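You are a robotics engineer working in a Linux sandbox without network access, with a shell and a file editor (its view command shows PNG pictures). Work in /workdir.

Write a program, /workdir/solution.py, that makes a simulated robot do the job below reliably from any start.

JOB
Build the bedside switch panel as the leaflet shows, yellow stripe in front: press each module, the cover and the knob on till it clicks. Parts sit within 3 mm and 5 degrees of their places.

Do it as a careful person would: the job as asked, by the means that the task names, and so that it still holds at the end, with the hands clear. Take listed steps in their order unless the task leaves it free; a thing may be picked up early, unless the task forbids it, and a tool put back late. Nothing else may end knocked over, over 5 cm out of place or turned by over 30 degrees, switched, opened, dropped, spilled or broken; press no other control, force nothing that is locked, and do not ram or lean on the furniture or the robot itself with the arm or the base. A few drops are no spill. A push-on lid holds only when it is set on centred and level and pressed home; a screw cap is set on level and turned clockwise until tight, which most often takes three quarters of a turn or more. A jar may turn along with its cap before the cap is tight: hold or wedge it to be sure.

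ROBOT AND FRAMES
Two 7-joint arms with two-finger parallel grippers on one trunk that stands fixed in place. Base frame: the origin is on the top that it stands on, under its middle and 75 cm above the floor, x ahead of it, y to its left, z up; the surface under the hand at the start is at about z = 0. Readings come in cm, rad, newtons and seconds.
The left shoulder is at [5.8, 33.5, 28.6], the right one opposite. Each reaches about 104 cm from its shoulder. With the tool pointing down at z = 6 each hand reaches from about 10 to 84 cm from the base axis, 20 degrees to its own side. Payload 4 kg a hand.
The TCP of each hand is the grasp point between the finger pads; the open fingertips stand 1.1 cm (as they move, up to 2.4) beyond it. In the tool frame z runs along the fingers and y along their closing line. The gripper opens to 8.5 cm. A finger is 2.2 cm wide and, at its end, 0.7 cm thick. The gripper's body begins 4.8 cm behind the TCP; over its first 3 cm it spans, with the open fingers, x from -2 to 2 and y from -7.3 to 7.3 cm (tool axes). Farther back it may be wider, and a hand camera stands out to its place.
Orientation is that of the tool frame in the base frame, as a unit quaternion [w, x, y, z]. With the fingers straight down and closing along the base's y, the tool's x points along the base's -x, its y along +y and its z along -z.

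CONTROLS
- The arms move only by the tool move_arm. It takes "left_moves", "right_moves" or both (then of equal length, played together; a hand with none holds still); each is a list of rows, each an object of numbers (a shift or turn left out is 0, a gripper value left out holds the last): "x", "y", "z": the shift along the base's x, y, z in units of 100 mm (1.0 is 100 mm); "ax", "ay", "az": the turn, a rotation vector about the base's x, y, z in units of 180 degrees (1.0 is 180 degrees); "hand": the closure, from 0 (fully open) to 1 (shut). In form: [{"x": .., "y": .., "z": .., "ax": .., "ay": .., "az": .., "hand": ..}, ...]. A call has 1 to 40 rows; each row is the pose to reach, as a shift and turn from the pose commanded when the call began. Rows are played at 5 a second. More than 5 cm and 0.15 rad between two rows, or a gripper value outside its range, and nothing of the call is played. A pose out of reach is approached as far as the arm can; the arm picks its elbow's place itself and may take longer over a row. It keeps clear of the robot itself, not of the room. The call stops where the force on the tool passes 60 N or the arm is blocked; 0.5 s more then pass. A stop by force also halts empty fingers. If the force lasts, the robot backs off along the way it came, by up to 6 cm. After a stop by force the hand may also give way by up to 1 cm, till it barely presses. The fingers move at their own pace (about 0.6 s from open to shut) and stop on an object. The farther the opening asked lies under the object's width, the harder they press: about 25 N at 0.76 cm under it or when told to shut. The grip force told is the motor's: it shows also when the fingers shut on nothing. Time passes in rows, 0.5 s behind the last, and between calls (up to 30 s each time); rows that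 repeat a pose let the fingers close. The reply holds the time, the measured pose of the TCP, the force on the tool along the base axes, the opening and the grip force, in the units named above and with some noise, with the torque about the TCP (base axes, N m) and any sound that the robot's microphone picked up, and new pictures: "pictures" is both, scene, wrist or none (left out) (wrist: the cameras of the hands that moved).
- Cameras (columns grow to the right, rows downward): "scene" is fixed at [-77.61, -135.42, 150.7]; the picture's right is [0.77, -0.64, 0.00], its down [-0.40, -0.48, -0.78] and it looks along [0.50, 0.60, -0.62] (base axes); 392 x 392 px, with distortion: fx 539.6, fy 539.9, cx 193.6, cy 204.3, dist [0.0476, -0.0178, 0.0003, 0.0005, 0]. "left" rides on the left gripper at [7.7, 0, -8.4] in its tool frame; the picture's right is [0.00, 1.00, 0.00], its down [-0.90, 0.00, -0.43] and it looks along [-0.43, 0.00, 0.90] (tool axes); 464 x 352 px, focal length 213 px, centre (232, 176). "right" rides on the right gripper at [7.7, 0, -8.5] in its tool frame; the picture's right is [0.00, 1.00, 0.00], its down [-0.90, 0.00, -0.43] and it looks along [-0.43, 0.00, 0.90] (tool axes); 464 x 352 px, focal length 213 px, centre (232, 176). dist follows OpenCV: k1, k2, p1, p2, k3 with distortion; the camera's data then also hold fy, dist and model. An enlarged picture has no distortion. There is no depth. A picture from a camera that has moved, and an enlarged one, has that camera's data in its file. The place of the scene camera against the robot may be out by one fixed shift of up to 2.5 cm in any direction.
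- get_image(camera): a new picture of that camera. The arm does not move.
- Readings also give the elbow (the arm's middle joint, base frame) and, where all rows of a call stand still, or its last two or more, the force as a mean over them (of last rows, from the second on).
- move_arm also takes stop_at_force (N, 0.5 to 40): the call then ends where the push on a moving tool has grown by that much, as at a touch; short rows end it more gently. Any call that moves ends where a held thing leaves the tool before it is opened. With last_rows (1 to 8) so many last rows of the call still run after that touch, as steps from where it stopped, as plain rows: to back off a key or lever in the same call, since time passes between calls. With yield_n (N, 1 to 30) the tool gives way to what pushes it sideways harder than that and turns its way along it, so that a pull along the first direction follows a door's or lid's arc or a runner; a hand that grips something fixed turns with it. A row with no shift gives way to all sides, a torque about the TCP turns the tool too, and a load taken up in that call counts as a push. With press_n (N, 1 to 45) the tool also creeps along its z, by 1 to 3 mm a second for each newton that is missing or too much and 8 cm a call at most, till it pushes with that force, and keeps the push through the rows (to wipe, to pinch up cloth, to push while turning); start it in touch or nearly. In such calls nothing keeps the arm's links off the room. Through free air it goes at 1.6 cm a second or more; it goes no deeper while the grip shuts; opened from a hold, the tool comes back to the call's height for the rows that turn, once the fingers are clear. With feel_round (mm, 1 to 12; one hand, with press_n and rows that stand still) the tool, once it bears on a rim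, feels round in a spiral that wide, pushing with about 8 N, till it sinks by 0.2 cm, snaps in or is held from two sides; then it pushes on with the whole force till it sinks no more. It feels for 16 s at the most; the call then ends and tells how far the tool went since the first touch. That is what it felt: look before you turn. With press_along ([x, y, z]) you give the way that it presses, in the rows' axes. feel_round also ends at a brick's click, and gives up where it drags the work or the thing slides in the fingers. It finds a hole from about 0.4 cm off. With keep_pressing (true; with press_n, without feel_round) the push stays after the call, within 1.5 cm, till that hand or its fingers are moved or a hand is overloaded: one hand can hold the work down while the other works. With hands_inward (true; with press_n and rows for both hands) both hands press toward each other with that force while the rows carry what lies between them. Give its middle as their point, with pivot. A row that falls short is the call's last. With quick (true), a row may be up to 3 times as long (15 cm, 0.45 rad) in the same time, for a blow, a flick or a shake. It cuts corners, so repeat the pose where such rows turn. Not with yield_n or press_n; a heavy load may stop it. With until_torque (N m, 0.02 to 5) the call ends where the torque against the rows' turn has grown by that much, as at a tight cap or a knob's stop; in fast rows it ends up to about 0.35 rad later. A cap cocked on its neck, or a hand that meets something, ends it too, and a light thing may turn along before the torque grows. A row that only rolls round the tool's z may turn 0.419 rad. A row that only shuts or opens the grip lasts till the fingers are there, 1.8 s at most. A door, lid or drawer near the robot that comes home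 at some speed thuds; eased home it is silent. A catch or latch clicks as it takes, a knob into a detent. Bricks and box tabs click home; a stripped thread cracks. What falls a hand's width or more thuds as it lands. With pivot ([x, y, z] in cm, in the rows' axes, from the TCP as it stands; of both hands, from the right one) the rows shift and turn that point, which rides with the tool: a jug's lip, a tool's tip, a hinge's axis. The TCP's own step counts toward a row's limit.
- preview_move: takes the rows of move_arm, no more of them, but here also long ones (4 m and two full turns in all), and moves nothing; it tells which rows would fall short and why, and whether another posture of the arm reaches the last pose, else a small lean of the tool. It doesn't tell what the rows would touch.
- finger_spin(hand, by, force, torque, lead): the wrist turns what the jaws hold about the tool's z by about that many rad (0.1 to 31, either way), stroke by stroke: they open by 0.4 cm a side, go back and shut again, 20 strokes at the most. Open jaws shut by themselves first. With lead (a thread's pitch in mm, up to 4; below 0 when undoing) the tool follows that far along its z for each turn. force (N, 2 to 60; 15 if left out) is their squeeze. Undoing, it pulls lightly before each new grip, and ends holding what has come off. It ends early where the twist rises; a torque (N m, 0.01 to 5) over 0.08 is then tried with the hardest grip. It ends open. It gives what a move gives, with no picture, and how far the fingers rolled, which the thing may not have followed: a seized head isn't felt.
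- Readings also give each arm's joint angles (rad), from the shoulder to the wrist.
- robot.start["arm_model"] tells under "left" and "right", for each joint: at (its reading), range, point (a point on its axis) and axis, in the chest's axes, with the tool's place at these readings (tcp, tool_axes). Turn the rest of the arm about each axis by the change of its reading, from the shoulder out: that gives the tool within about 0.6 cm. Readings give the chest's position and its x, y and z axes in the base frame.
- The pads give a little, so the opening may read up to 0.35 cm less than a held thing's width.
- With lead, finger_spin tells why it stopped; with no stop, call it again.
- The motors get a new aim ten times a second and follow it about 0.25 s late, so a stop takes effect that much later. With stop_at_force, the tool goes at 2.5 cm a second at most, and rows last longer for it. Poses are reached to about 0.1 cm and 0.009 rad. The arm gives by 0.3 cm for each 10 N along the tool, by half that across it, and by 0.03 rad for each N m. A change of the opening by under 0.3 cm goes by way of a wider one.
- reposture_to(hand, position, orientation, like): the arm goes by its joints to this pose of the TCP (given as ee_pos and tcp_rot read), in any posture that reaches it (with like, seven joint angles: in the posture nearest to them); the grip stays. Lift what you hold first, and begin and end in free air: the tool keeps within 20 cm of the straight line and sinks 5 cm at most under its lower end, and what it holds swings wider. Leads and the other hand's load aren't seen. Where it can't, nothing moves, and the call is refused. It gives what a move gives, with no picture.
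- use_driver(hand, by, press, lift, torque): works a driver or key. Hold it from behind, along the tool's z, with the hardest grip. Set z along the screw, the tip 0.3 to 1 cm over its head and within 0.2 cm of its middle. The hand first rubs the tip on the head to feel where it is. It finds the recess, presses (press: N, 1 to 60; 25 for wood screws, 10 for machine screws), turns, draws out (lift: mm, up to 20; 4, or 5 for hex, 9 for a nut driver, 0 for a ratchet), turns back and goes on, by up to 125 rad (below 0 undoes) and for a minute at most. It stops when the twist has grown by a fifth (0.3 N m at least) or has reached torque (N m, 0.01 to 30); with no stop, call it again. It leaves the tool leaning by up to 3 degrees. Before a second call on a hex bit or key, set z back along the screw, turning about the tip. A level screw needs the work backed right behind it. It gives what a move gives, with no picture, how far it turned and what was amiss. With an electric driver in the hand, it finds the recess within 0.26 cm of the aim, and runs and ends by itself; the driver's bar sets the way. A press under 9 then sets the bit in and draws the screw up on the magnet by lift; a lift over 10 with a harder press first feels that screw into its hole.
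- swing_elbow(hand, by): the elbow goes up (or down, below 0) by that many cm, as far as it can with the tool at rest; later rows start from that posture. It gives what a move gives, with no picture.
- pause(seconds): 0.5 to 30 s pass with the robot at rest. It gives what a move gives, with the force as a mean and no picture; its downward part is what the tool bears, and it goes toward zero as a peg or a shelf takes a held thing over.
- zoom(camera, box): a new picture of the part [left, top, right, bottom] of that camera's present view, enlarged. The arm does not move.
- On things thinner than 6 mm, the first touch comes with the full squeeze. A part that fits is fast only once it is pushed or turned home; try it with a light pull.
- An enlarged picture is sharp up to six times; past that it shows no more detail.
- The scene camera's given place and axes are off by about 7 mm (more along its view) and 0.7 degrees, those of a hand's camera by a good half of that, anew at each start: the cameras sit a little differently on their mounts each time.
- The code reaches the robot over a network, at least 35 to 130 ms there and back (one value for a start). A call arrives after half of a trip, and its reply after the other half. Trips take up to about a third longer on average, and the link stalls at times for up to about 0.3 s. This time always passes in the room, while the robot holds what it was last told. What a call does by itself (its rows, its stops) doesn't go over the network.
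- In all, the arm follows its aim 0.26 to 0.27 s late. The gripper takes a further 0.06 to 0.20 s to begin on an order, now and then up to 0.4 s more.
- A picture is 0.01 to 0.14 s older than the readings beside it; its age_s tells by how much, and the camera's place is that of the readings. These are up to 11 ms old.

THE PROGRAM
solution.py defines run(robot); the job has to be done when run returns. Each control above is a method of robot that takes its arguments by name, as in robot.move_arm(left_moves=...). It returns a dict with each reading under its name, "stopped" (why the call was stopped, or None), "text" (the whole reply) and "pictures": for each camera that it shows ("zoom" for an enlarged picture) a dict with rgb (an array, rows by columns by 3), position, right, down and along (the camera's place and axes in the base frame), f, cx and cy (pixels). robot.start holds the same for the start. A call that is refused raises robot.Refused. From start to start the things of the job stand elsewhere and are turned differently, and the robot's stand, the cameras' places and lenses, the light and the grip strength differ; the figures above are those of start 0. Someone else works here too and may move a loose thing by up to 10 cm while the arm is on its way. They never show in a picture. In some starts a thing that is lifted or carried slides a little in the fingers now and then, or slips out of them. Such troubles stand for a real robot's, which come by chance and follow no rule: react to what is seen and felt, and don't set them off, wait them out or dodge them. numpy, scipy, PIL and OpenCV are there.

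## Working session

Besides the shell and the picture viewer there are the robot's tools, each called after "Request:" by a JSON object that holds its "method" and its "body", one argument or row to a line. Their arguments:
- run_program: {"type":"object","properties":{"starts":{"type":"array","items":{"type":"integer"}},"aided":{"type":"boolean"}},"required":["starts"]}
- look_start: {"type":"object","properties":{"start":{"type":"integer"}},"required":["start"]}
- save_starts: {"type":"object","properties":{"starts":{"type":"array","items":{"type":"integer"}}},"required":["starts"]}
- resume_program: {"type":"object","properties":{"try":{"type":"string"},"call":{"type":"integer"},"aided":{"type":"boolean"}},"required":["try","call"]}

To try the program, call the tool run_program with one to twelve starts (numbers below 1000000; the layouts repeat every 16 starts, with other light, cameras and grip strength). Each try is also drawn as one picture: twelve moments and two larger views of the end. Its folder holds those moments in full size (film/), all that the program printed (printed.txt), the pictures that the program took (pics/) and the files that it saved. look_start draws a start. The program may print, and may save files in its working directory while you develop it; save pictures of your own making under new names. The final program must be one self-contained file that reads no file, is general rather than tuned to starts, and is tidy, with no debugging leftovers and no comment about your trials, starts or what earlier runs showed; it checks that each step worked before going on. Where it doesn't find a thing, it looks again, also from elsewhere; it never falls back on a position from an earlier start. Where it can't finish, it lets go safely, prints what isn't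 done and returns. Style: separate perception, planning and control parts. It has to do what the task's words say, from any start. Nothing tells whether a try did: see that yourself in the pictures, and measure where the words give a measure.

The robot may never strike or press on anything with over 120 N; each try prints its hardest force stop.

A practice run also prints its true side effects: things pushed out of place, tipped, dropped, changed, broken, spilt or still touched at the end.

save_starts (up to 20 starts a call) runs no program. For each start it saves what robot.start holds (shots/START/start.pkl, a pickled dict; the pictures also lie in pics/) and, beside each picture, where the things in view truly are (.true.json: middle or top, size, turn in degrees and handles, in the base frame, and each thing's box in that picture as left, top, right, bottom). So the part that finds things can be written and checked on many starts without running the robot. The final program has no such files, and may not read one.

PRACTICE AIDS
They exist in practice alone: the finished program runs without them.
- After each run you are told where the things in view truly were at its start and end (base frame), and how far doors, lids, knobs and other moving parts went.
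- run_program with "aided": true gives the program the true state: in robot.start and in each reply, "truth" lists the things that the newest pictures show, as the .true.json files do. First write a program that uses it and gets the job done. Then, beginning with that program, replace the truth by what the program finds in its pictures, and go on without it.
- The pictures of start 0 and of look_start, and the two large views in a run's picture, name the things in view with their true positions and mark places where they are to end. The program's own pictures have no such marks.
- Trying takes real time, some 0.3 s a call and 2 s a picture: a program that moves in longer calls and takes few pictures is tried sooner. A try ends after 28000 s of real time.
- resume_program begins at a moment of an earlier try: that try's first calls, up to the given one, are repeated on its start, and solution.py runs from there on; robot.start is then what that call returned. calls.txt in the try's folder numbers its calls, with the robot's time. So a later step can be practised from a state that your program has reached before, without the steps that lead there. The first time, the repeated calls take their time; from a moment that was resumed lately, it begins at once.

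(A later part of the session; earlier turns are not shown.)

View /workdir/runs/027_start9011/film.png

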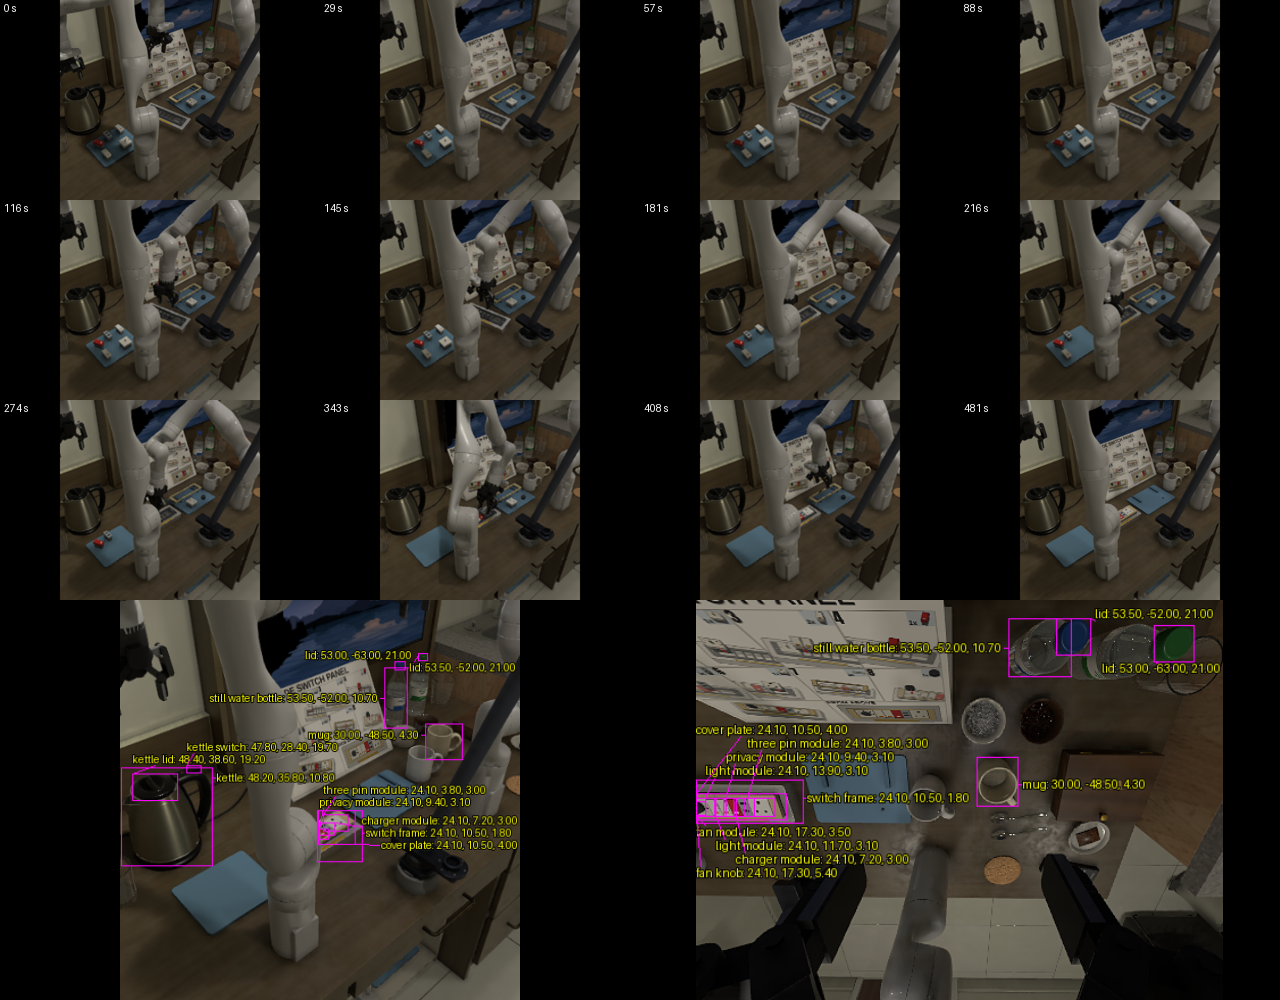

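```bash
cd /workdir; sed -n 900,1380p solution.py
```

```text
BACK_OFF = shift(z=-7.0)    # from a grasp to where the hand takes a last look
# How far the fingertips reach beyond the middle of what they grip, and what that grip costs.
GRIP_DEPTHS = ((1.4, 0.0), (0.85, 0.8), (0.45, 1.4), (0.2, 1.8), (-0.05, 3.2))


class Arm:
    """One arm's kinematics, with the elbow held at its highest."""

    def __init__(self, start, side):
        model = start["arm_model"][side]
        joints = np.array(model["point"] + [model["tcp"]]) + start["chest position"]
        self.side, self.sign = side, 1 if side == "left" else -1
        self.shoulder = np.r_[joints[0, :2], joints[1, 2]]
        self.upper, self.fore, self.hand = (norm(joints[k + 2] - joints[k]) for k in (1, 3, 5))
        self.limits = np.array(model["range"])[:, 1]
        self.failures = []      # poses of the tool at which something went wrong

    def posture(self, tool):
        """Swing, lift, bend and the wrist's sway, nod and roll (rad) for a pose of the tool."""
        wrist = apply(tool, -self.hand * Z) - self.shoulder
        swing, span = math.atan2(wrist[1], wrist[0]), norm(wrist)
        bend = math.acos(np.clip((span ** 2 - self.upper ** 2 - self.fore ** 2) / (2 * self.upper * self.fore), -1, 1))
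        lift = math.acos(wrist[2] / span)
        lift -= math.atan2(self.fore * math.sin(bend), self.upper + self.fore * math.cos(bend))
        W = (turn(Z, math.degrees(swing)) @ turn(Y, math.degrees(lift + bend)))[:3, :3].T @ tool[:3, :3] * (-1, -1, 1)
        return np.array([swing, lift, bend, math.atan2(W[1, 2], W[0, 2]), math.acos(np.clip(W[2, 2], -1, 1)),
                         math.atan2(W[2, 1], -W[2, 0])])

    def joints(self, tool):
        return np.insert(self.posture(tool) * (-self.sign, 1, 1, self.sign, 1, self.sign), 2, 0.0)

    def elbow(self, tool):
        swing, lift = self.posture(tool)[:2]
        return self.shoulder + self.upper * Rotation.from_euler("ZY", (swing, lift)).apply(Z)

    def strain(self, tool, with_roll=True):
        """Zero where all joints are well inside their ranges; one where one is at its margin or the wrist may flip."""
        swing, _, bend, sway, nod, roll = self.posture(tool)
        room = [(self.limits[3] - bend - 0.035) / 0.08, (bend - 0.5) / 0.3, (2.0 - abs(swing)) / 0.3,
                (self.limits[5] - nod - 0.1) / 0.2, (nod - 0.35) / 0.15, (2.0 - abs(sway)) / 0.3]
        if with_roll:
            room.append((self.limits[6] - abs(roll) - 0.2) / 0.3)
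        return max(0.0, 1 - min(room))

    def sweep(self, A, B, winding, curved):
        """Poses from A to B that keep the wrist, whose sway and roll now add up to winding, off its end stops."""
        a, b = self.posture(A), self.posture(B)
        a[5] += 2 * math.pi * round((self.sign * winding - a[3] - a[5]) / (2 * math.pi))
        ends = [complex(*(T[:2, 3] - self.shoulder[:2])) for T in (A, B)]

        def at(s):
            swing, lift, bend, sway, nod, spin = a + s * (b - a)
            axes = (Rotation.from_euler("ZY", (swing, lift + bend))
                    * Rotation.from_euler("ZYZ", (sway, nod, spin + math.pi))).as_matrix()
            position = A[:3, 3] + s * (B[:3, 3] - A[:3, 3])
            if curved:
                spot = ends[0] * (ends[1] / ends[0]) ** s
                position[:2] = self.shoulder[:2] + (spot.real, spot.imag)
            return pose(position, axes)

        rough = [at(s) for s in np.linspace(0, 1, 9)]
        pace = max(max(distance(*pair) / 3.5, angle(*pair) / 7.0, 0.1) for pair in zip(rough, rough[1:]))
        count = math.ceil(8 * pace)
        return [at(s) for s in np.arange(1, count + 1) / count]

    def parking(self):
        return pose(self.shoulder * (1, 1, 0) + (35, self.sign * 7, 44)) @ turn(Z, 180) @ DOWN


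class Room:
    """What an arm must keep clear of: the robot, the table, the things and the work area's border."""

    def __init__(self, arm, other, border, things):
        self.arm, self.border, self.things = arm, border, things
        columns = [box(shoulder * (1, 1, 0.5), (0, 0, shoulder[2]), 6.3) for shoulder in (arm.shoulder, other.shoulder)]
        parked = other.parking()
        upper_arm = [box(point, (0, 0, 10), 6.7) for point in np.linspace(other.shoulder, other.elbow(parked), 4)]
        self.robot = np.array(columns + MAST + upper_arm + [box(parked[:3, 3] + 20 * Z, (0, 0, 28), 9.0)])
        self.bounds = [(thing.corners.min(0) - 1, thing.corners.max(0) + 1) for thing in things]

    def clearance(self, tool, balls):
        """The least distance of the balls from the table and the things, as far as it is under a centimetre."""
        centres, radii = apply(tool, balls[:, :3]), balls[:, 3]
        least = min(1.0, (centres[:, 2] - radii).min())
        for thing, (low, high) in zip(self.things, self.bounds):
            near = ((centres + radii[:, None] > low) & (centres - radii[:, None] < high)).all(1)
            if near.any():
                least = min(least, (thing.distance(centres[near]) - radii[near]).min())
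        return least

    def beyond_border(self, points):
        return (points[:, :2] @ self.border[:, :2].T + self.border[:, 2]).max(1)

    def crowding(self, tool, balls):
        """How far (cm) the balls reach into the margin round the robot, and out of the work area."""
        centres, radii = apply(tool, balls[:, :3]), balls[:, 3]
        inward = 1.0 - (box_distance(centres, self.robot) - radii).min()
        outward = self.beyond_border(centres) + radii
        return max(0.0, inward), max(0.0, (outward - np.interp(centres[:, 2] - radii, *OVERHANG)).max())

    def cost(self, tool, balls, wanted=None, with_roll=True):
        """Near zero for an easy pose with the wanted clearance; over IMPOSSIBLE for one that cannot be taken."""
        strain = self.arm.strain(tool, with_roll)
        inward, outward = self.crowding(tool, balls)
        lacking = max(0.0, wanted - self.clearance(tool, balls)) if wanted else 0.0
        return strain + 2 * inward + 2 * outward + 10 * lacking + IMPOSSIBLE * ((strain > 1) + (inward > 1))

    def bad_luck(self, tool):
        """A cost for each time that the arm has failed at about this pose."""
        return 3.0 * sum(distance(tool, old) < 5 and angle(tool, old) < 20 for old in self.arm.failures)


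def work_border(things):
    """The half planes (normal, offset) of the outline round the things and the robot's front."""
    points = np.vstack([thing.corners[:, :2] for thing in things])
    points = np.vstack([points, (0, points[:, 1].min()), (0, points[:, 1].max())])
    hull = cv2.convexHull(points.astype(np.float32))[:, 0].astype(float)
    sides = np.roll(hull, -1, 0) - hull
    normals = np.c_[sides[:, 1], -sides[:, 0]] / norm(sides, axis=1)[:, None]
    return np.c_[normals, -(normals * hull).sum(1)]


def plan_route(room, start, winding, goal, balls):
    """Up, across and down from start to goal, no higher than it has to be; None if there is no way."""
    best, best_cost, best_worst = None, math.inf, math.inf
    lowest = [(apply(T, balls[:, :3])[:, 2] - balls[:, 3]).min() for T in (start, goal)]
    for height, curved in itertools.product((HOVER, 8, 11, 16, 22, 28, 36), (False, True)):
        A, B = (shift(z=max(0.0, height - low)) @ T for T, low in zip((start, goal), lowest))
        cost = 0.03 * height + 0.1 * curved
        if cost < best_cost:
            across = room.arm.sweep(A, B, winding, curved)
            costs = [room.cost(T, balls, 0.6, with_roll=False) for T in across]
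            cost += max(costs) + np.mean(costs)
        if cost < best_cost:
            best, best_cost, best_worst = line(start, A) + [A] + across + [B] + line(B, goal), cost, max(costs)
    return best if best_worst < 0.8 * IMPOSSIBLE + room.cost(start, balls, 0.1) else None


def plan_view(room, point, height, headings):
    """Cost and pose for looking down on the point past the fingers; the TCP is at that height if there is room."""
    options = []
    for (rank, yaw), lean, higher in itertools.product(enumerate(headings), (0, 15, -15), (0, 7, 14)):
        z = min(height + higher, max(height, 29.0))
        tool = pose(np.r_[point[:2], z]) @ turn(Z, yaw) @ shift(6.0 - 0.2 * z) @ turn(Y, lean) @ DOWN
        cost = room.cost(tool, hand_balls(FULL_GAP), 1.0) + room.bad_luck(tool)
        options.append((cost + 0.15 * rank + abs(lean) / 15 + higher / 3, tool))
    return min(options, key=lambda option: option[0])


@dataclass(eq=False)
class Grasp:
    hold: np.ndarray        # the tool's pose in the part's axes
    width: float
    cost: float

    @property
    def opening(self):
        return min(FULL_GAP, self.width + 1.0)


@dataclass(eq=False)
class Transfer:
    """A plan to take a thing up and bring it to a goal."""
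    cost: float
    side: str
    thing: Thing
    grasp: Grasp
    goal: Thing


@functools.cache
def grasps_of(kind):
    """The ways to grip a part on two opposite sides, from any side of the closing line; a deep grip is the firmest."""
    length, width, top = kind.size
    pieces = [(top - kind.thickness / 2, length, width, 0.0)]
    if kind.thickness < top:
        pieces.append((0.9, *(2 * kind.shape.solids[1, 3:5]), 2.0))
    toward_camera = -1.5 if kind is COVER else 0.0      # brings the cover's end into the picture
    yaws = kind.twins if kind is KNOB else (0, 180) if kind is COVER else (0, 90, 180, 270)
    leans = (12, 22, 32, 45, 58, 75, 90, 105, 122, 135, 148, 158, 168)
    leans = [0, 180] + [side * degrees for degrees in leans for side in (-1, 1)]
    grasps = []
    for (height, length, width, cost), yaw, lean in itertools.product(pieces, yaws, leans):
        across = kind is not KNOB and yaw % 180 != 0
        span = length if across else width
        # A narrow module is best held a little to its right, as the one on its left is in place by then.
        asides = (0.3, 0.0, -0.3) if length < FINGER_WIDTH and not across else (0.0,)
        for (rank, aside), (beyond, risk) in itertools.product(enumerate(asides), GRIP_DEPTHS):
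            hold = shift(aside, 0, height) @ turn(Z, yaw) @ shift(toward_camera) @ turn(Y, lean) @ DOWN
            hold = hold @ shift(z=beyond - fingertip(span))
            if not cost or box_distance(apply(hold, hand_balls(span + 0.2)[:, :3]), kind.shape.solids).min() > 0:
                grasps.append(Grasp(hold, span, cost + 1.5 * across + 0.5 * rank + risk))
    return grasps


def load_balls(kind, hold):
    """A held part as balls in the tool's axes."""
    points = apply(inv(hold), np.vstack([kind.shape.corners, kind.shape.points[::6]]))
    return np.c_[points, np.zeros(len(points))]


def release_height(room, tool, grasp, play):
    """How far above that pose the fingers have to let go, so as to touch nothing; infinite if more than play."""
    balls = np.vstack([hand_balls(grasp.width), hand_balls(grasp.opening)])
    return next((z for z in np.arange(0, play + 0.01, 0.1) if room.clearance(shift(z=z) @ tool, balls) > 0.1), math.inf)


def visit_cost(room, tool, balls):
    """The cost of coming to a pose along the fingers and leaving it the same way."""
    poses = (tool, tool @ shift(z=-3.5), tool @ BACK_OFF)
    if any(room.clearance(T, balls) < 0.08 for T in poses):
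        return IMPOSSIBLE
    return sum(0.75 * room.cost(T, balls) + room.bad_luck(T) for T in poses[::2])


def plan_transfer(rooms, thing, goals, limit, play=0.3, steepest=STEEPEST, usable=bool):
    """The cheapest way under the limit to bring a thing to within play above a usable goal; None if there is none."""
    best, grasps, ups = None, grasps_of(thing.kind), np.array([goal.pose[2, :3] for goal in [thing] + goals])
    leans = np.degrees(np.arccos(np.clip(-np.array([grasp.hold[:3, 2] for grasp in grasps]) @ ups.T, -1, 1)))
    costs = (leans[:, :1] + leans[:, 1:]) / 28 + [[grasp.cost] for grasp in grasps]
    costs[(leans[:, :1] > STEEPEST) | (leans[:, 1:] > steepest)] = math.inf
    least = costs.min(1, initial=math.inf)
    for k, room in itertools.product(np.argsort(least), rooms):
        if least[k] >= limit:
            break
        grasp = grasps[k]
        tool, balls = thing.pose @ grasp.hold, hand_balls(grasp.opening)
        taking = visit_cost(room, tool, balls) + 8 * max(0.0, 0.35 - room.clearance(tool, balls))
        for goal, cost in zip(goals, costs[k] + taking + norm(room.arm.shoulder - thing.centre) / 100):
            cost += distance(goal.pose, thing.pose) / 60 + angle(goal.pose, thing.pose) / 120
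            tool = goal.pose @ grasp.hold
            if cost < limit and cost + 1.5 * room.cost(tool @ BACK_OFF, balls) < limit:
                height = release_height(room, tool, grasp, play)
                cost += height + visit_cost(room, shift(z=min(height, play)) @ tool, balls)
                if cost < limit and usable(goal):
                    best, limit = Transfer(cost, room.arm.side, thing, grasp, goal), cost
    return best


def plan_rests(room, kind, lie=np.eye(4)):
    """A part as it would lie, tilted by lie, on the roomiest places of each board."""
    radius, chosen = norm(kind.size[:2]) / 2, []
    boards = [thing for thing in room.things if thing.kind.name == "board"]
    for board in boards:
        xs, ys = (np.arange(3.0 - size / 2, size / 2 - 2.9, 1.0) for size in board.kind.size[:2])
        spots = apply(board.pose, list(itertools.product(xs, ys, (BOARD_TOP,))))
        space = np.min([thing.distance(spots + 2 * Z) for thing in room.things if thing not in boards], 0)
        merit = np.minimum(space, radius + 4) - 0.08 * abs(spots[:, 1]) - 0.08 * abs(spots[:, 0] - 26)
        limit = len(chosen) + 2
        for k in np.argsort(-merit):
            if len(chosen) < limit and space[k] > radius + 0.3 and all(norm(spots[k] - spot) > 5 for spot in chosen):
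                chosen.append(spots[k])
    lie = pose(axes=lie[:3, :3]) @ shift(z=-kind.size[2] / 2)
    lie = shift(z=-apply(lie, kind.shape.corners)[:, 2].min()) @ lie
    return [Thing(kind, pose(spot) @ turn(Z, yaw) @ lie) for spot in chosen for yaw in range(0, 360, 45)]


def plan_topples(room, kind):
    """Rests at which an overturned part is tipped well past its balance, each with how it then settles on a side."""
    topples = {}
    for (axis, base), side in itertools.product(((X, kind.size[1]), (Y, kind.size[0])), (-1, 1)):
        balance = 180 - math.degrees(math.atan2(base, 0.92 * kind.size[2]))
        topples.update(zip(*(plan_rests(room, kind, turn(axis, side * degrees)) for degrees in (balance - 20, 85))))
    return topples


def plan_handling(rooms, thing, step, frame):
    """The next transfer of a part: into its home if that is easy, else to a rest from which it gets there.

    That rest is upright; or on a side, to be righted from there; or as it lies, but with more room round it.
    """
    twins = (0,) if step.kind.shape.is_round else step.kind.twins      # a round part goes on as it lay
    homes = [Thing(step.kind, frame.pose @ step.home @ turn(Z, twin)) for twin in twins]
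    upright = plan_rests(rooms[0], thing.kind)
    topples = plan_topples(rooms[0], thing.kind) if tilt(thing.pose) > 125 else {}
    as_it_lies = plan_rests(rooms[0], thing.kind, thing.pose) if tilt(thing.pose) > 20 else []

    @functools.cache
    def mounting(thing, limit=EASY):
        return plan_transfer(rooms, thing, homes, limit, step.entry - 0.7, STEADY)

    @functools.cache
    def righting(thing, limit=FAIR):
        return plan_transfer(rooms, thing, upright, limit, usable=mounting)

    @functools.cache
    def toppling(thing, limit=FAIR):
        plan = plan_transfer(rooms, thing, list(topples), limit)
        return plan and (plan_transfer(rooms, thing, list(topples), min(plan.cost + 4, IMPOSSIBLE),
                                       usable=lambda rest: righting(topples[rest])) or plan)

    def freeing(thing, limit):
        return plan_transfer(rooms, thing, as_it_lies, limit,
                             usable=lambda rest: righting(rest, limit) or toppling(rest, limit))

    def shifting(thing, limit):
        return plan_transfer(rooms, thing, as_it_lies, limit, usable=lambda rest: distance(rest.pose, thing.pose) > 5)

    ways = [(mounting, EASY), (righting, EASY), (mounting, FAIR), (righting, FAIR), (toppling, FAIR), (freeing, FAIR)]
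    ways += [(way, IMPOSSIBLE) for way in (mounting, righting, toppling, freeing, shifting)]
    return next(filter(None, (way(thing, limit) for way, limit in ways)), None)


def plan_putting_back(room, origin, hold, opening):
    """The rest at which a held part is best left: where it came from, upright on a board, or else as it hangs."""
    def cost(rest):
        tool = shift(z=0.3) @ rest.pose @ hold
        return visit_cost(room, tool, hand_balls(opening)) + (180 - tilt(tool)) / 14 + 4 * (tilt(rest.pose) > 20)

    rests = plan_rests(room, origin.kind) + plan_rests(room, origin.kind, DOWN @ inv(hold))
    return min([origin] + rests, key=lambda rest: cost(rest) - 2 * (rest is origin))


def plan_turning_spot(room, frame):
    """The place nearest to the frame at which it can be turned all round, or else the roomiest."""
    spots = np.array(list(itertools.product(np.arange(19, 32, 0.5), np.arange(-25, 25, 0.5), (0.4,))))
    space = [box_distance(spots + 4 * Z, room.robot) + 1, 3.5 - room.beyond_border(spots)]
    space += [thing.distance(spots) for thing in room.things]
    merit = np.minimum(np.min(space, 0), 15.0) - 0.03 * norm(spots - frame.pose[:3, 3], axis=1)
    return spots[merit.argmax()] * (1, 1, 0)


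def plan_frame_grasp(room, frame, spot):
    """The pinch on two ribs with which the frame goes to the spot and turns to the front: cost, hold, stations."""
    stations = [frame.pose, pose(spot, frame.pose[:3, :3]), pose(spot) @ turn(Z, FRONT)]
    holds = [shift(z=2.3) @ turn(Z, yaw) @ DOWN @ shift(z=-fingertip(RIB_SPAN)) for yaw in (90, 270)]
    options = [(sum(room.cost(T @ hold, hand_balls(RIB_SPAN + 1)) for T in stations)
                + 0.1 * abs(np.diff([room.arm.posture(T @ hold)[5] for T in stations])).sum(), hold, stations)
               for hold in holds]
    return min(options, key=lambda option: option[0])


def plan_press(room, step, frame, now):
    """A pose with the fingertips flat on the middle of a part at its home: cost, pose."""
    spot = frame.pose @ step.home @ shift(0.15, 0, step.kind.size[2])
    tools = [spot @ turn(Z, yaw) @ DOWN @ shift(z=-fingertip(step.gap))
             for yaw in range(0, 360, 180 if step.kind is COVER else 90)]
    options = [(room.cost(shift(z=1) @ tool, hand_balls(step.gap)) + room.bad_luck(shift(z=step.entry + 1) @ tool)
                + angle(now, tool) / 400 + distance(now, tool) / 20, tool) for tool in tools]
    return min(options, key=lambda option: option[0])


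# ======================================================================================
# Control
# ======================================================================================

class Hand:
    """Moves one arm and its fingers, keeps its readings and takes pictures with its camera."""

    def __init__(self, robot, side):
        self.robot, self.side = robot, side
        self.clicks = 0
        self.read(robot.start)
        self.lens = robot.start["pictures"][side]
        self.mount = inv(self.tool) @ camera_pose(self.lens)
        self.correction = np.eye(4)

    def read(self, reply):
        w, x, y, z = reply[f"{self.side}_tcp_rot"]
        self.tool = pose(reply[f"{self.side}_ee_pos"], Rotation.from_quat((x, y, z, w)).as_matrix())
        self.gap = reply[f"{self.side}_finger_gap"]
        self.joints = np.array(reply[f"{self.side}_joint angles"])
        self.elbow = np.array(reply[f"{self.side}_elbow"])
        self.clicks += any(sound in str(reply.get("heard")) for sound in ("snap", "click"))
        return not reply["stopped"]

    @property
    def winding(self):
        return self.joints[4] + self.joints[6]

    def play(self, rows, **options):
        return self.read(self.robot.move_arm(**{f"{self.side}_moves": rows}, **options))

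    def follow(self, path, gap=None, **options):
        """Goes through the poses and comes to rest; False if it was stopped or fell short."""
        origin, path = self.tool, path + path[-1:] * 2
        for first in range(0, len(path), 24):
            rows = []
            for T in path[first:first + 24]:
                motion = np.r_[(T[:3, 3] - origin[:3, 3]) / 10, rotation_between(origin, T) / math.pi]
                rows.append(dict(zip(("x", "y", "z", "ax", "ay", "az"), motion.tolist())))
                if gap is not None:
                    rows[-1]["hand"] = 1 - gap / FULL_GAP
            if not self.play(rows, **options):
                return False
            origin = T
        return distance(self.tool, origin) < 0.8 and angle(self.tool, origin) < 4

    def go(self, goal, step=3.0, **options):
        return self.follow(line(self.tool, goal, step), **options)

    def rise(self, by, step=1.5, **options):
        return self.go(shift(z=by) @ self.tool, step, **options)

    def settle(self, goal):
        """Goes to a near pose in free air and takes out what is left of the error."""
        for _ in range(4):
            self.go(goal, 1.0)
            if norm((self.tool - goal)[:2, 3]) < 0.06 and angle(self.tool, goal) < 0.3:
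                break

    def feel_in(self, force):
        """Presses down and feels round for the hole."""
        self.play([{}] * 3, press_n=force, press_along=[0, 0, -1], feel_round=3)

    def set_gap(self, gap):
        self.play([{"hand": 1 - gap / FULL_GAP}])

    def lift_elbow(self):
        self.read(self.robot.swing_elbow(hand=self.side, by=40))

    def take_posture(self, joints):
        """Brings the arm to about these joint angles with the tool where it is, if it can."""
        x, y, z, w = Rotation.from_matrix(self.tool[:3, :3]).as_quat().tolist()
        with contextlib.suppress(self.robot.Refused):
            self.read(self.robot.reposture_to(hand=self.side, position=self.tool[:3, 3].tolist(),
                                              orientation=[w, x, y, z], like=joints.tolist()))

    def look(self, points=None, margin=1.0):
        """A picture enlarged round the points, or the whole picture."""
        height, width = self.lens["rgb"].shape[:2]
        size, corner = np.array([width, height], float), np.zeros(2)
        if points is not None:
            seen = apply(inv(self.tool @ self.mount @ self.correction), points)
            depth = np.maximum(seen[:, 2:], 3.0)
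            pixels = np.clip((self.lens["cx"], self.lens["cy"]) + self.lens["f"] * seen[:, :2] / depth, 0, size)
            span = np.ptp(pixels, axis=0) + 2 * margin * self.lens["f"] / depth.mean()
            window = size * np.clip((span / size).max(), 1 / 6, 1)
            corner = np.clip((pixels.min(0) + pixels.max(0) - window) / 2, 0, size - window)
            size = window
        reply = self.robot.zoom(camera=self.side, box=np.r_[corner, corner + size].tolist())
        return View(reply["pictures"]["zoom"], self.tool, self.gap, self.correction)


# ======================================================================================
# The job
# ======================================================================================

VIEW_HEIGHT = 28.0
TILE = np.array([(-8.5, -11.5, 0), (8.5, 11.5, 0)])     # what one enlarged picture covers
PATIENCE = 14           # attempts at one step


class Setback(Exception):
    """Something went wrong; it can be tried again after a new look."""


class NoWay(Setback):
    """No clear way was found for an arm."""


@dataclass(eq=False)
class Load:
    side: str
    origin: Thing               # the part as it lay
    grasp: Grasp
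    hold: np.ndarray            # the tool's pose in the part's axes, as last seen
    home: np.ndarray = None     # where it is to go, in the frame's axes
    attempts: int = 0           # how many more times it may be tried there

    @property
    def kind(self):
        return self.origin.kind


class Job:
    def __init__(self, robot):
        self.robot = robot
        self.hands = {side: Hand(robot, side) for side in SIDES}
        self.arms = {side: Arm(robot.start, side) for side in SIDES}
        self.border = np.array([(1.0, 0, -60), (0, 1.0, -60), (0, -1.0, -60)])
        self.frame, self.boards, self.loose, self.done = None, [], [], []
        self.refuted = []       # things that were not there on a closer look
        self.load = None
        self.lost_at = None     # near where the part in work was last known, if it is not known now

    @property
    def clicks(self):
        return sum(hand.clicks for hand in self.hands.values())

    # ---- moving about ----------------------------------------------------------------
```

```bash
cd /workdir; sed -n 1380,1840p solution.py
```

```text
    # ---- moving about ----------------------------------------------------------------

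    def room(self, side, *without):
        things = self.boards + self.loose + ([self.frame] if self.frame else [])
        other = self.arms[SIDES[side == "left"]]
        return Room(self.arms[side], other, self.border, [thing for thing in things if thing not in without])

    def move(self, side, goal, gap=None):
        hand, arm = self.hands[side], self.arms[side]
        balls = hand_balls(max(hand.gap, gap or 0))
        if self.load and self.load.side == side:
            balls, gap = np.vstack([balls, load_balls(self.load.kind, self.load.hold)]), None
        path = plan_route(self.room(side), hand.tool, hand.winding, goal, balls)
        if not path and not self.load and min(distance(T, arm.parking()) for T in (hand.tool, goal)) > 2:
            self.park(side)
            path = plan_route(self.room(side), hand.tool, hand.winding, goal, balls)
        arrived = path and hand.follow(path, gap)
        self.check_load()
        self.mind_posture(side)
        if not arrived:
            arm.failures.append(goal)
            raise Setback(f"the {side} arm was stopped on its way") if path else NoWay(f"the {side} arm has no way")

    def mind_posture(self, side):
        """Keeps the arm in the posture that the plans count on: the elbow high and the shoulder untwisted."""
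        hand, arm = self.hands[side], self.arms[side]
        astray = norm(hand.elbow - arm.elbow(hand.tool))
        if hand.tool[2, 3] > VIEW_HEIGHT - 1 and not self.load:
            if astray > 3 or abs(hand.joints[2]) > 1.0:
                hand.take_posture(arm.joints(hand.tool))
        elif astray > 12:
            hand.lift_elbow()

    def park(self, side):
        if distance(self.hands[side].tool, self.arms[side].parking()) > 2:
            self.move(side, self.arms[side].parking(), FULL_GAP)

    def travel(self, side, goal, gap=None):
        self.park(SIDES[side == "left"])
        self.move(side, goal, gap)

    def check_load(self):
        if self.load and self.hands[self.load.side].gap < self.load.grasp.width - 0.6:
            load, self.load = self.load, None
            self.lost_at = (self.lost_at + 2 * self.hands[load.side].tool[:3, 3]) / 3
            raise Setback(f"the {load.kind.name} slipped out of the fingers")

    def persist(self, action, *arguments, attempts=PATIENCE):
        """Repeats an action until it ends without a setback; False if it never does."""
        for _ in range(attempts):
            try:
                action(*arguments)
                return True
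            except (Setback, self.robot.Refused) as setback:
                print(f"Setback: {setback}.")
                for hand in self.hands.values():
                    if hand.tool[2, 3] < 7.5 and not self.load:
                        hand.go(hand.tool @ BACK_OFF, 1.5)
        return False

    # ---- looking ---------------------------------------------------------------------

    def look_down(self, point, height=VIEW_HEIGHT, headings=(180, 135, 225, 90, 270), sides=SIDES):
        """Brings the camera of the handier arm over the point and gives that hand."""
        options = {side: plan_view(self.room(side), point, height, headings) for side in sides}
        side = min(options, key=lambda side: options[side][0] + norm(self.hands[side].tool[:2, 3] - point[:2]) / 20)
        self.travel(side, options[side][1], FULL_GAP)
        return self.hands[side]

    def survey(self):
        """Finds the boards, the frame and the parts, and takes the cameras' mounting errors out."""
        for hand in self.hands.values():
            if hand.tool[2, 3] < 33:
                hand.rise(34 - hand.tool[2, 3], 3.0)
        for side in SIDES:
            self.park(side)
        views, frames = [], []
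        for x, y in ((26, -12), (26, 12), (18, 0), (33, 0), (22, -25), (22, 25)):
            views.append(self.look_down(np.array([x, y]), 31.0, sides=[SIDES[y < 0]]).look())
            frames = clearest(frames + find_upright(views[-1], FRAME, slack=ANY_HEIGHT))
            if frames and len(views) > 1:
                break
        else:
            raise Setback("the frame is not in sight")
        self.boards, self.frame = find_boards(views), frames[0]
        self.border = work_border(self.boards + [self.frame])
        for side in SIDES:
            self.calibrate(side)
        for board in sorted(self.boards, key=lambda board: board.centre[1]):
            self.scan(board.centre)

    def calibrate(self, side):
        views = [self.look_down(self.frame.centre, height, (yaw, yaw + 25, yaw - 25), [side]).look(self.frame.corners)
                 for yaw, height in ((180, VIEW_HEIGHT), (90, 13.0), (180, 13.0), (270, 13.0))]
        correction, T = calibrate(views, self.frame.pose)
        if min(likeness([view], FRAME.shape, T) for view in views) < SURE:
            raise Setback("the views of the frame do not agree")
        self.hands[side].correction, self.frame.pose = correction, T

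    def renew_frame(self, views, others=(), least=SURE):
        frame = track_frame(views, self.frame, others)
        if frame.score < least:
            self.frame.score = 0.0
            raise Setback("the frame is no longer where it was")
        self.frame = frame

    def find_frame(self):
        """Looks for the frame from above its last place, and then from round about."""
        for offset in ((0, 0), (4, 12), (4, -12), (-6, 0), (10, 0)):
            spot = np.clip(self.frame.centre[:2] + offset, (16, -30), (34, 30))
            frame = track_frame([self.look_down(spot).look()], self.frame)
            if frame.score > LIKELY:
                self.frame = frame
                self.border = work_border(self.boards + [frame])
                return
        raise Setback("the frame is not in sight")

    def credit(self, thing):
        """How clearly a thing was seen, less what a closer look has refuted in that place."""
        doubts = sum(old.kind is thing.kind and norm(old.centre - thing.centre) < 1.5 for old in self.refuted)
        return thing.score - 0.1 * doubts

    def needed(self, kind):
        return sum(step.kind is kind for step in LEAFLET[len(self.done):])

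    def in_stock(self, kind):
        """The loose parts of a kind that were seen most clearly, no more than are still needed."""
        things = sorted((thing for thing in self.loose if thing.kind is kind), key=self.credit, reverse=True)
        return things[:self.needed(kind)]

    def has_all(self, kind):
        return len(self.in_stock(kind)) == self.needed(kind)

    def look_at_tile(self, point, offset=0):
        """A picture of what lies round a point, from above it or from that offset; wider when the cover is in turn."""
        margin = 8.0 if LEAFLET[len(self.done)].kind is COVER else 1.5
        return self.look_down(point + offset).look(np.r_[point[:2], 3.0] + TILE, margin)

    def scan(self, point):
        """Renews what is known of the upright loose parts round a point."""
        view = self.look_at_tile(point)
        kinds = dict.fromkeys(step.kind for step in LEAFLET[len(self.done):])
        seen = [thing for kind in kinds for thing in find_upright(view, kind, self.boards, [self.frame])
                if self.credit(thing) > SURE and not thing.overlaps(self.frame)
                and (kind is COVER or view.shows(thing))]
        unseen = [thing for thing in self.loose if not view.shows(thing)]
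        self.loose = clearest(seen + unseen)
        return view

    def inspect(self, thing):
        """A part that was not well made out, as it is seen from three sides close by; None if it is not there."""
        kind, known = thing.kind, self.loose + [self.frame]
        views = [self.look_down(thing.centre + offset, 12 + kind.size[0] / 2).look(thing.corners, 1.5)
                 for offset in ((6, 0, 0), (0, 9, 0), (0, -9, 0))]
        found = measure_fallen(views, kind, thing.pose, known, self.boards)
        if all(seen.score < 0.85 for seen in found):
            found += find_fallen(views, kind, known, self.boards)
            for offset in 0.5 * ring(4):
                found += measure_fallen(views, kind, thing.pose @ pose(offset), known, self.boards)
        return next((seen for seen in clearest(found) if seen.score > CLEAR), None)

    def find_lying(self, kind, place):
        """Looks round a place for a part that lies in any way; tells whether it is in stock then."""
        views = [self.scan(place)]
        if self.has_all(kind):
            return True
        views += [self.look_at_tile(place, offset) for offset in ((5, 11, 0), (5, -11, 0))]
        for thing in find_fallen(views, kind, self.loose + [self.frame], self.boards)[:2]:
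            seen = self.credit(thing) > LIKELY and self.inspect(thing)
            if seen:
                self.loose.append(seen)
                self.border = work_border(self.boards + [self.frame, seen])
                return True
            self.refuted.append(thing)
        return False

    def search(self, kind):
        """Looks for a part: upright near where it was last known, then in any way, there and everywhere."""
        boards = [board.centre for board in self.boards]
        places = [np.array([x, y, 0.0]) for x in (18, 31) for y in range(-45, 46, 15)]
        if self.lost_at is not None:
            boards, places = (sorted(spots, key=lambda spot: norm(spot - self.lost_at)) for spots in (boards, places))
            boards, places = [self.lost_at] + boards[:1], [self.lost_at] + places
        for place in boards:
            self.scan(place)
            if self.has_all(kind):
                return
        for place in places:
            with contextlib.suppress(NoWay):
                if self.find_lying(kind, place):
                    return
        if not self.in_stock(kind):
            raise Setback(f"the {kind.name} is nowhere to be seen")

    def remeasure(self, hand, thing, leeway):
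        """Renews from close by the pose of the part that is to be gripped; it must be within leeway of the old one."""
        view, shape, others = hand.look(thing.corners), thing.kind.shape, self.loose + [self.frame]
        slack = ANY_WAY if 2 < tilt(thing.pose) < 178 else ANY_HEIGHT
        for alike in look_alikes(thing.kind):
            poses = [fit([view], shape, thing.pose @ alike, slack, reach, others) for reach in (0.6, 0.3)]
            seen = clearest([Thing(thing.kind, T, likeness([view], shape, T, others)) for T in poses])[0]
            if seen.score > SURE:
                break
        else:
            self.refuted.append(thing)
            raise Setback(f"the {thing.kind.name} is no longer where it was")
        if abs(seen.corners - thing.corners).max() > leeway:
            self.loose, self.lost_at = self.loose + [seen], None
            raise Setback(f"the {thing.kind.name} lies otherwise than it was thought to")
        thing.pose = seen.pose

    def look_at_place(self, step):
        """The part of a step if it stands in its place, at home or higher, seen from two sides.

        A cover that lies askew there counts as loose again.
        """
        place = Thing(step.kind, self.frame.pose @ step.home)
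        views = []
        for headings in ((90, 115, 135), (270, 245, 225)):
            hand = self.look_down(place.centre, 15.0, headings)
            views += [hand.look(), hand.look(place.corners, 2.0)]
        self.renew_frame(views, [place], LIKELY)
        seen = measure_placed(views, step, self.frame)
        if step.kind is COVER and not (self.at_home(step, seen) and seen.score > CLEAR):
            for cover in find_caught_cover(views, self.frame)[:1]:
                if cover.score > seen.score and not self.at_home(step, cover):
                    self.loose, self.lost_at = self.loose + [cover], None
                    return None
        return seen if seen.score > SURE and right_colour(views, step.kind, seen.pose, [self.frame]) else None

    def at_home(self, step, thing):
        homes = [self.frame.pose @ step.home @ turn(Z, twin) for twin in step.kind.twins]
        return bool(thing) and any(distance(thing.pose, home) < 0.4 and angle(thing.pose, home) < 5 for home in homes)

    # ---- the frame -------------------------------------------------------------------

    def face_frame(self):
        """Turns the frame's stripe to the robot, and draws the frame out to where the hands can work on it."""
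        if self.frame.score < LIKELY:
            self.find_frame()
        if abs(wrap(heading(self.frame.pose) - FRONT)) < 8 and self.frame.pose[0, 3] > 18:
            return
        spot = plan_turning_spot(self.room("left", self.frame), self.frame)
        options = {side: plan_frame_grasp(self.room(side, self.frame), self.frame, spot) for side in SIDES}
        side = min(options, key=lambda side: options[side][0])
        hand, (_, hold, (start, *stations)) = self.hands[side], options[side]

        def look():
            self.renew_frame([hand.look()])
            if distance(self.frame.pose, start) > 1.0:
                raise Setback("the frame has moved")

        self.travel(side, start @ hold @ BACK_OFF, RIB_SPAN + 1.1)
        look()
        hand.go(shift(z=2) @ self.frame.pose @ hold)
        if not hand.go(self.frame.pose @ hold, 0.3, stop_at_force=6):
            raise Setback("the fingers met something at the frame")
        look()
        hand.set_gap(0)
        lifted, over, turned = (shift(z=1.0) @ T @ hold for T in (self.frame.pose, *stations))
        for leg in (line(hand.tool, lifted, 0.3), line(lifted, over, 1.0),
                    self.arms[side].sweep(over, turned, hand.winding, curved=False),
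                    line(turned, stations[-1] @ hold, 0.3)):
            if abs(hand.gap - RIB_SPAN) > 0.4 or not hand.follow(leg):
                break
        held = hand.tool @ inv(hold)
        self.frame.pose = shift(*held[:2, 3]) @ turn(Z, heading(held))
        hand.set_gap(RIB_SPAN + 1.1)
        hand.rise(8)
        self.renew_frame([hand.look()])
        if abs(wrap(heading(self.frame.pose) - FRONT)) > 8 or self.frame.pose[0, 3] < 18:
            raise Setback("the frame did not come along")

    # ---- taking a part up and putting it down ----------------------------------------

    def next_transfer(self, step):
        """The cheapest plan for a part of the step's kind; one that lies on the frame comes first."""
        things = self.in_stock(step.kind)
        plans = [plan_handling([self.room(side, thing) for side in SIDES], thing, step, self.frame)
                 for thing in [thing for thing in things if thing.overlaps(self.frame)] or things]
        return min(filter(None, plans), default=None,
                   key=lambda plan: plan.cost + 5 * (not plan.goal.overlaps(self.frame)))

    def fetch(self, step):
        """Takes up a part of the step's kind so that it can be set in; one that lies badly is set upright first."""
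        for _ in range(6):
            if not self.in_stock(step.kind) or self.lost_at is not None:
                self.search(step.kind)
            plan = self.next_transfer(step)
            if not plan:
                things = self.in_stock(step.kind)
                self.refuted += things
                self.loose = [thing for thing in self.loose if thing not in things]
                self.lost_at = things[0].centre
                break
            self.pick(plan.side, plan.thing, plan.grasp)
            if plan.goal.overlaps(self.frame):
                self.load.home, self.load.attempts = inv(self.frame.pose) @ plan.goal.pose, 3
                return
            self.set_down(plan.goal.pose)
        raise Setback(f"no way was found to grip the {step.kind.name}")

    def pick(self, side, thing, grasp):
        hand = self.hands[side]
        self.travel(side, thing.pose @ grasp.hold @ BACK_OFF, grasp.opening)
        self.loose.remove(thing)
        self.lost_at = thing.centre
        self.remeasure(hand, thing, 1.0)
        hand.go(thing.pose @ grasp.hold @ shift(z=-2.5))
        if not hand.go(thing.pose @ grasp.hold, 0.3, stop_at_force=5):
            self.arms[side].failures.append(hand.tool)
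            raise Setback(f"the fingers met something at the {thing.kind.name}")
        self.remeasure(hand, thing, 0.45)
        hand.set_gap(0)
        if abs(hand.gap - grasp.width) > 0.4:
            hand.set_gap(grasp.opening)
            self.arms[side].failures.append(hand.tool)
            raise Setback(f"the {thing.kind.name} was not gripped")
        self.load = Load(side, thing, grasp, grasp.hold)

    def look_at_load(self, target):
        """Renews how the part sits in the fingers if it is seen; gives it and the views, which also show the target."""
        hand, kind = self.hands[self.load.side], self.load.kind
        held = Thing(kind, hand.tool @ inv(self.load.hold))
        views = [hand.look(), hand.look(np.vstack([held.corners, Thing(kind, target).corners]))]
        held = measure_held(views, held)
        if held.score > LIKELY:
            self.load.hold = inv(held.pose) @ hand.tool
        return held, views

    def let_go(self):
        load, self.load = self.load, None
        hand = self.hands[load.side]
        self.lost_at = Thing(load.kind, hand.tool @ inv(load.hold)).centre
        hand.set_gap(load.grasp.opening)
        hand.go(hand.tool @ BACK_OFF, 1.5)

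    def set_down(self, rest, check=True):
        hand, tool = self.hands[self.load.side], rest @ self.load.hold
        self.travel(self.load.side, shift(z=3.0) @ tool)
        self.look_at_load(rest)
        if check and angle(rest @ self.load.hold, tool) > 18:
            raise Setback(f"the {self.load.kind.name} has turned in the fingers")
        hand.go(shift(z=2.0) @ tool, 1.0)
        hand.go(shift(z=-1.0) @ tool, 0.15, stop_at_force=3)
        self.let_go()

    def put_back(self):
        load = self.load
        rest = plan_putting_back(self.room(load.side), load.origin, load.hold, load.grasp.opening)
        self.set_down(rest.pose, check=False)

    # ---- one step of the leaflet -----------------------------------------------------

    def align(self, step):
        """Brings the held part over its home; gives the tool's pose with the part at home."""
        load, up = self.load, shift(z=HOVER - step.home[2, 3])
        hand = self.hands[load.side]
        for _ in range(5):
            self.travel(load.side, up @ self.frame.pose @ load.home @ load.hold)
            held, views = self.look_at_load(self.frame.pose @ load.home)
            if held.score < LIKELY:
                raise Setback(f"the {step.kind.name} is not seen in the fingers")
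            self.renew_frame(views, [held])
            tool = self.frame.pose @ load.home @ load.hold
            if distance(up @ tool, hand.tool) < 0.5 and angle(tool, hand.tool) < 3:
                return tool
        raise Setback(f"the {step.kind.name} could not be lined up")

    def insert(self, step):
        """Sets the held part into its place, pushes it as far as the fingers can go and lets go."""
        self.load.attempts -= 1
        hand, tool, clicks = self.hands[self.load.side], self.align(step), self.clicks
        release = min(release_height(self.room(self.load.side), tool, self.load.grasp, step.entry), step.entry - 0.5)

        def stuck():
            self.check_load()
            return self.clicks == clicks and hand.tool[2, 3] - tool[2, 3] > step.entry - 0.4

        hand.settle(shift(z=step.entry + 0.4) @ tool)
        self.check_load()
        hand.go(shift(z=max(release, step.entry - 0.9)) @ tool, 0.12, stop_at_force=9)
        if stuck() and self.load.attempts < 2:
            hand.feel_in(10)
        if stuck():
            raise Setback(f"the {step.kind.name} does not go in")
        if self.clicks == clicks:
            hand.rise(tool[2, 3] + (release or -0.6) - hand.tool[2, 3], 0.12, stop_at_force=17)
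        self.let_go()
        return hand

    def press(self, step):
        """Presses the part on with the fingertips; tells whether its top was then felt at the height of its home."""
        options = {side: plan_press(self.room(side), step, self.frame, self.hands[side].tool) for side in SIDES}
        side = min(options, key=lambda side: options[side][0])
        hand, tool, clicks = self.hands[side], options[side][1], self.clicks
        self.travel(side, shift(z=step.entry + 1.0) @ tool, step.gap)
        for force in (24, 36):
            hand.go(shift(z=-1.2) @ tool, 0.2, stop_at_force=force)
            height = hand.tool[2, 3] - tool[2, 3]
            if self.clicks > clicks or height > 1.2:
                break
        hand.rise(5)
        return -0.3 < height < 0.4

    def mount(self, step, clicks):
        """Does what is left to do of a step; clicks is how many had been heard before it."""
        if self.load and (not self.load.attempts or self.frame.score < LIKELY):
            self.put_back()
        if self.frame.score < LIKELY:
            self.find_frame()
        placed = None
        if not self.load and self.lost_at is not None and self.frame.distance([self.lost_at])[0] < 6:
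            placed = self.look_at_place(step)
        if not placed:
            if not self.load:
                self.fetch(step)
            hand = self.insert(step)
            views = [hand.look(), hand.look(Thing(step.kind, self.frame.pose @ step.home).corners, 2.0)]
            placed = measure_placed(views, step, self.frame)
            self.renew_frame(views, [placed])
            placed = measure_placed(views, step, self.frame)
            if placed.score < SURE:
                raise Setback(f"the {step.kind.name} is not seen in its place")
        if self.clicks == clicks or not self.at_home(step, placed):
            felt_home = self.press(step)
            if self.clicks == clicks:
                seen = self.inspect(placed)
                if seen and not self.at_home(step, seen):
                    self.loose, self.lost_at = self.loose + [seen], None
                raise Setback(f"the {step.kind.name} has not clicked")
            if not (felt_home or self.at_home(step, self.look_at_place(step))):
                raise Setback(f"the {step.kind.name} is not at home")

    def withdraw(self):
        """Puts down what is still held and takes both hands away."""
        if self.load and not self.persist(self.put_back, attempts=2) and self.load:
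            self.hands[self.load.side].rise(-self.hands[self.load.side].tool[2, 3], 0.3, stop_at_force=3)
            self.let_go()
        for side in sorted(SIDES, key=lambda side: self.hands[side].tool[2, 3]):
            self.persist(self.park, side, attempts=3)

    def run(self):
        if self.persist(self.survey, attempts=4):
            self.persist(self.face_frame, attempts=6)
            for step in LEAFLET:
                self.lost_at = None
                if not self.persist(self.mount, step, self.clicks):
                    break
                self.done.append(step)
                self.frame.kind = panel(self.done)
        self.withdraw()
        undone = [f"the {step.kind.name}" for step in LEAFLET[len(self.done):]]
        if not (self.frame and abs(wrap(heading(self.frame.pose) - FRONT)) < 30):
            undone.insert(0, "turning the stripe to the front")
        print(f"Not done: {', '.join(undone)}." if undone else "The panel is built.")


def run(robot):
    Job(robot).run()
```

```bash
cd /workdir; ls runs/027_start9011 runs/027_start9011/pics | head -60; head -50 runs/027_start9011/calls.txt | cut -c1-160; cat dev/fv.py; cat dev/show.py; cat dev/chk.py
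```

```text
runs/027_start9011:
calls.txt
film
film.png
pics
printed.txt
solution.py

runs/027_start9011/pics:
000_left.json
000_left.png
000_right.json
000_right.png
000_scene.json
000_scene.png
011_zoom.json
011_zoom.png
015_zoom.json
015_zoom.png
018_zoom.json
018_zoom.png
020_zoom.json
020_zoom.png
023_zoom.json
023_zoom.png
025_zoom.json
025_zoom.png
029_zoom.json
029_zoom.png
032_zoom.json
032_zoom.png
034_zoom.json
034_zoom.png
037_zoom.json
037_zoom.png
040_zoom.json
040_zoom.png
046_zoom.json
046_zoom.png
050_zoom.json
050_zoom.png
054_zoom.json
054_zoom.png
060_zoom.json
060_zoom.png
062_zoom.json
062_zoom.png
066_zoom.json
066_zoom.png
069_zoom.json
069_zoom.png
073_zoom.json
073_zoom.png
076_zoom.json
076_zoom.png
086_zoom.json
086_zoom.png
088_zoom.json
088_zoom.png
092_zoom.json
1 1.6 s move_arm
2 3.0 s move_arm
3 8.5 s move_arm
4 10.7 s move_arm
5 16.2 s move_arm
6 18.4 s move_arm
7 22.3 s move_arm
8 22.4 s zoom
9 28.8 s move_arm
10 32.6 s move_arm
11 32.7 s zoom
12 36.7 s move_arm
13 36.8 s zoom
14 41.3 s move_arm
15 41.4 s zoom
16 45.9 s move_arm
17 46.0 s zoom
18 50.4 s move_arm
19 50.5 s zoom
20 56.6 s move_arm
21 61.5 s move_arm
22 61.6 s zoom
23 65.4 s move_arm
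24 65.5 s zoom
25 69.4 s move_arm
26 69.5 s zoom
27 74.0 s move_arm
28 74.1 s zoom
29 79.1 s move_arm
30 79.2 s zoom
31 88.4 s move_arm
32 91.7 s move_arm
33 94.2 s reposture_to
34 94.3 s zoom
35 102.6 s move_arm
36 108.0 s move_arm
37 108.1 s zoom
38 109.6 s move_arm
39 112.1 s move_arm
40 112.2 s zoom
41 116.4 s move_arm
42 120.9 s move_arm
43 123.1 s reposture_to
44 123.2 s zoom
45 127.5 s move_arm
46 127.6 s zoom
47 129.1 s move_arm
48 131.6 s move_arm
49 131.7 s zoom
50 135.2 s move_arm
from tools import *
import glob, json
MOUNT=camera_pose(dict(position=[7.7,0,-8.4],right=[0,1,0],down=[-.9,0,-.43],along=[-.43,0,.9]))
def fviews(d,first=0,last=99):
    out=[]
    for f in sorted(glob.glob(d+'/pics/*zoom.png'))[first:last]:
        p=json.load(open(f[:-3]+'json')); p['rgb']=np.array(Image.open(f).convert('RGB'))
        v=View(p,camera_pose(p)@inv(MOUNT),8.5,np.eye(4)); v.rgb=p['rgb']; v.name=f[-12:-9]; out.append(v)
    return out
def show_corr(C): return f'{C[:3,3]} {np.degrees(Rotation.from_matrix(C[:3,:3]).as_rotvec())}'
def show_T(T): return f'{T[:3,3]} {heading(T):.1f}'
import sys, pickle, numpy as np
def load(run):
    import glob, cv2
    run=str(run); d=glob.glob(f'/workdir/runs/{int(run.split(":")[0]):03d}_'+('start'+run.split(':')[1] if ':' in run else '*'))[0]
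    log=pickle.load(open(d+'/log.pkl','rb'))
    for _,_,r in log[1:]:
        for p in r.get('pictures',{}).values():
            if 'png' in p: p['rgb']=cv2.imdecode(p['png'],1)
    return log
if __name__=='__main__':
    log=load(sys.argv[1]); a,b=int(sys.argv[2]),int(sys.argv[3])
    for n,(name,kw,r) in list(enumerate(log))[a:b+1]:
        s='left' if ('left_moves' in kw or kw.get('hand')=='left' or kw.get('camera')=='left') else 'right'
        o={k:v for k,v in kw.items() if 'moves' not in k and k not in('box','hand','camera')}
        rows=kw.get(s+'_moves',[])
        if name=='zoom':
            print(n,'zoom',s,'f',r['pictures']['zoom']['f'],[(t['name'][:9],t['centre'],t['yaw'],t['tilt']) for t in r.get('truth',[]) if any(t['name'].endswith(k) for k in('module','frame','cover plate','fan knob'))] if len(sys.argv)>4 else '')
        else:
            print(n,name[:5],s[0],len(rows),o or '',r.get('time_s'),r.get(s+'_ee_pos'),'F',r.get(s+'_wrist_force'),'gap',r.get(s+'_finger_gap'),r.get(s+'_grip_force'),*(['q',r.get(s+'_joint angles'),r.get(s+'_elbow')] if len(sys.argv)>5 else []),r.get('heard') or '',(r.get('stopped') or '')[:70])
import sys, math
# per line: start, then x y z turn for frame, fan, light, light, privacy, charger, three pin, knob, cover
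SL=[-6.75,-3.375,-1.125,1.125,3.375,6.75,-6.75,0]; ZS=[3.48,3.1,3.1,3.14,3.0,3.0,5.4,4.0]; SYM=[360,360,360,360,180,360,None,180]
for ln in sys.stdin:
    v=list(map(float,ln.split())); s=int(v[0]); v=[v[1+4*i:5+4*i] for i in range(9)]
    fx,fy,_,fh=v[0]; c,sn=math.cos(math.radians(fh)),math.sin(math.radians(fh))
    p=v[1:]; 
    if math.hypot(p[1][0]-fx-SL[1]*c,p[1][1]-fy-SL[1]*sn)>1: p[1],p[2]=p[2],p[1]
    d=[math.dist(q[:3],(fx+a*c,fy+a*sn,z)) for q,a,z in zip(p,SL,ZS)]
    t=[abs((q[3]-fh+m/2)%m-m/2) for q,m in zip(p,SYM) if m]
    print(s,'frame turn',fh,'worst mm %.1f'%(10*max(d)),'worst deg',max(t),'knob vs frame',p[6][3]-fh)
```

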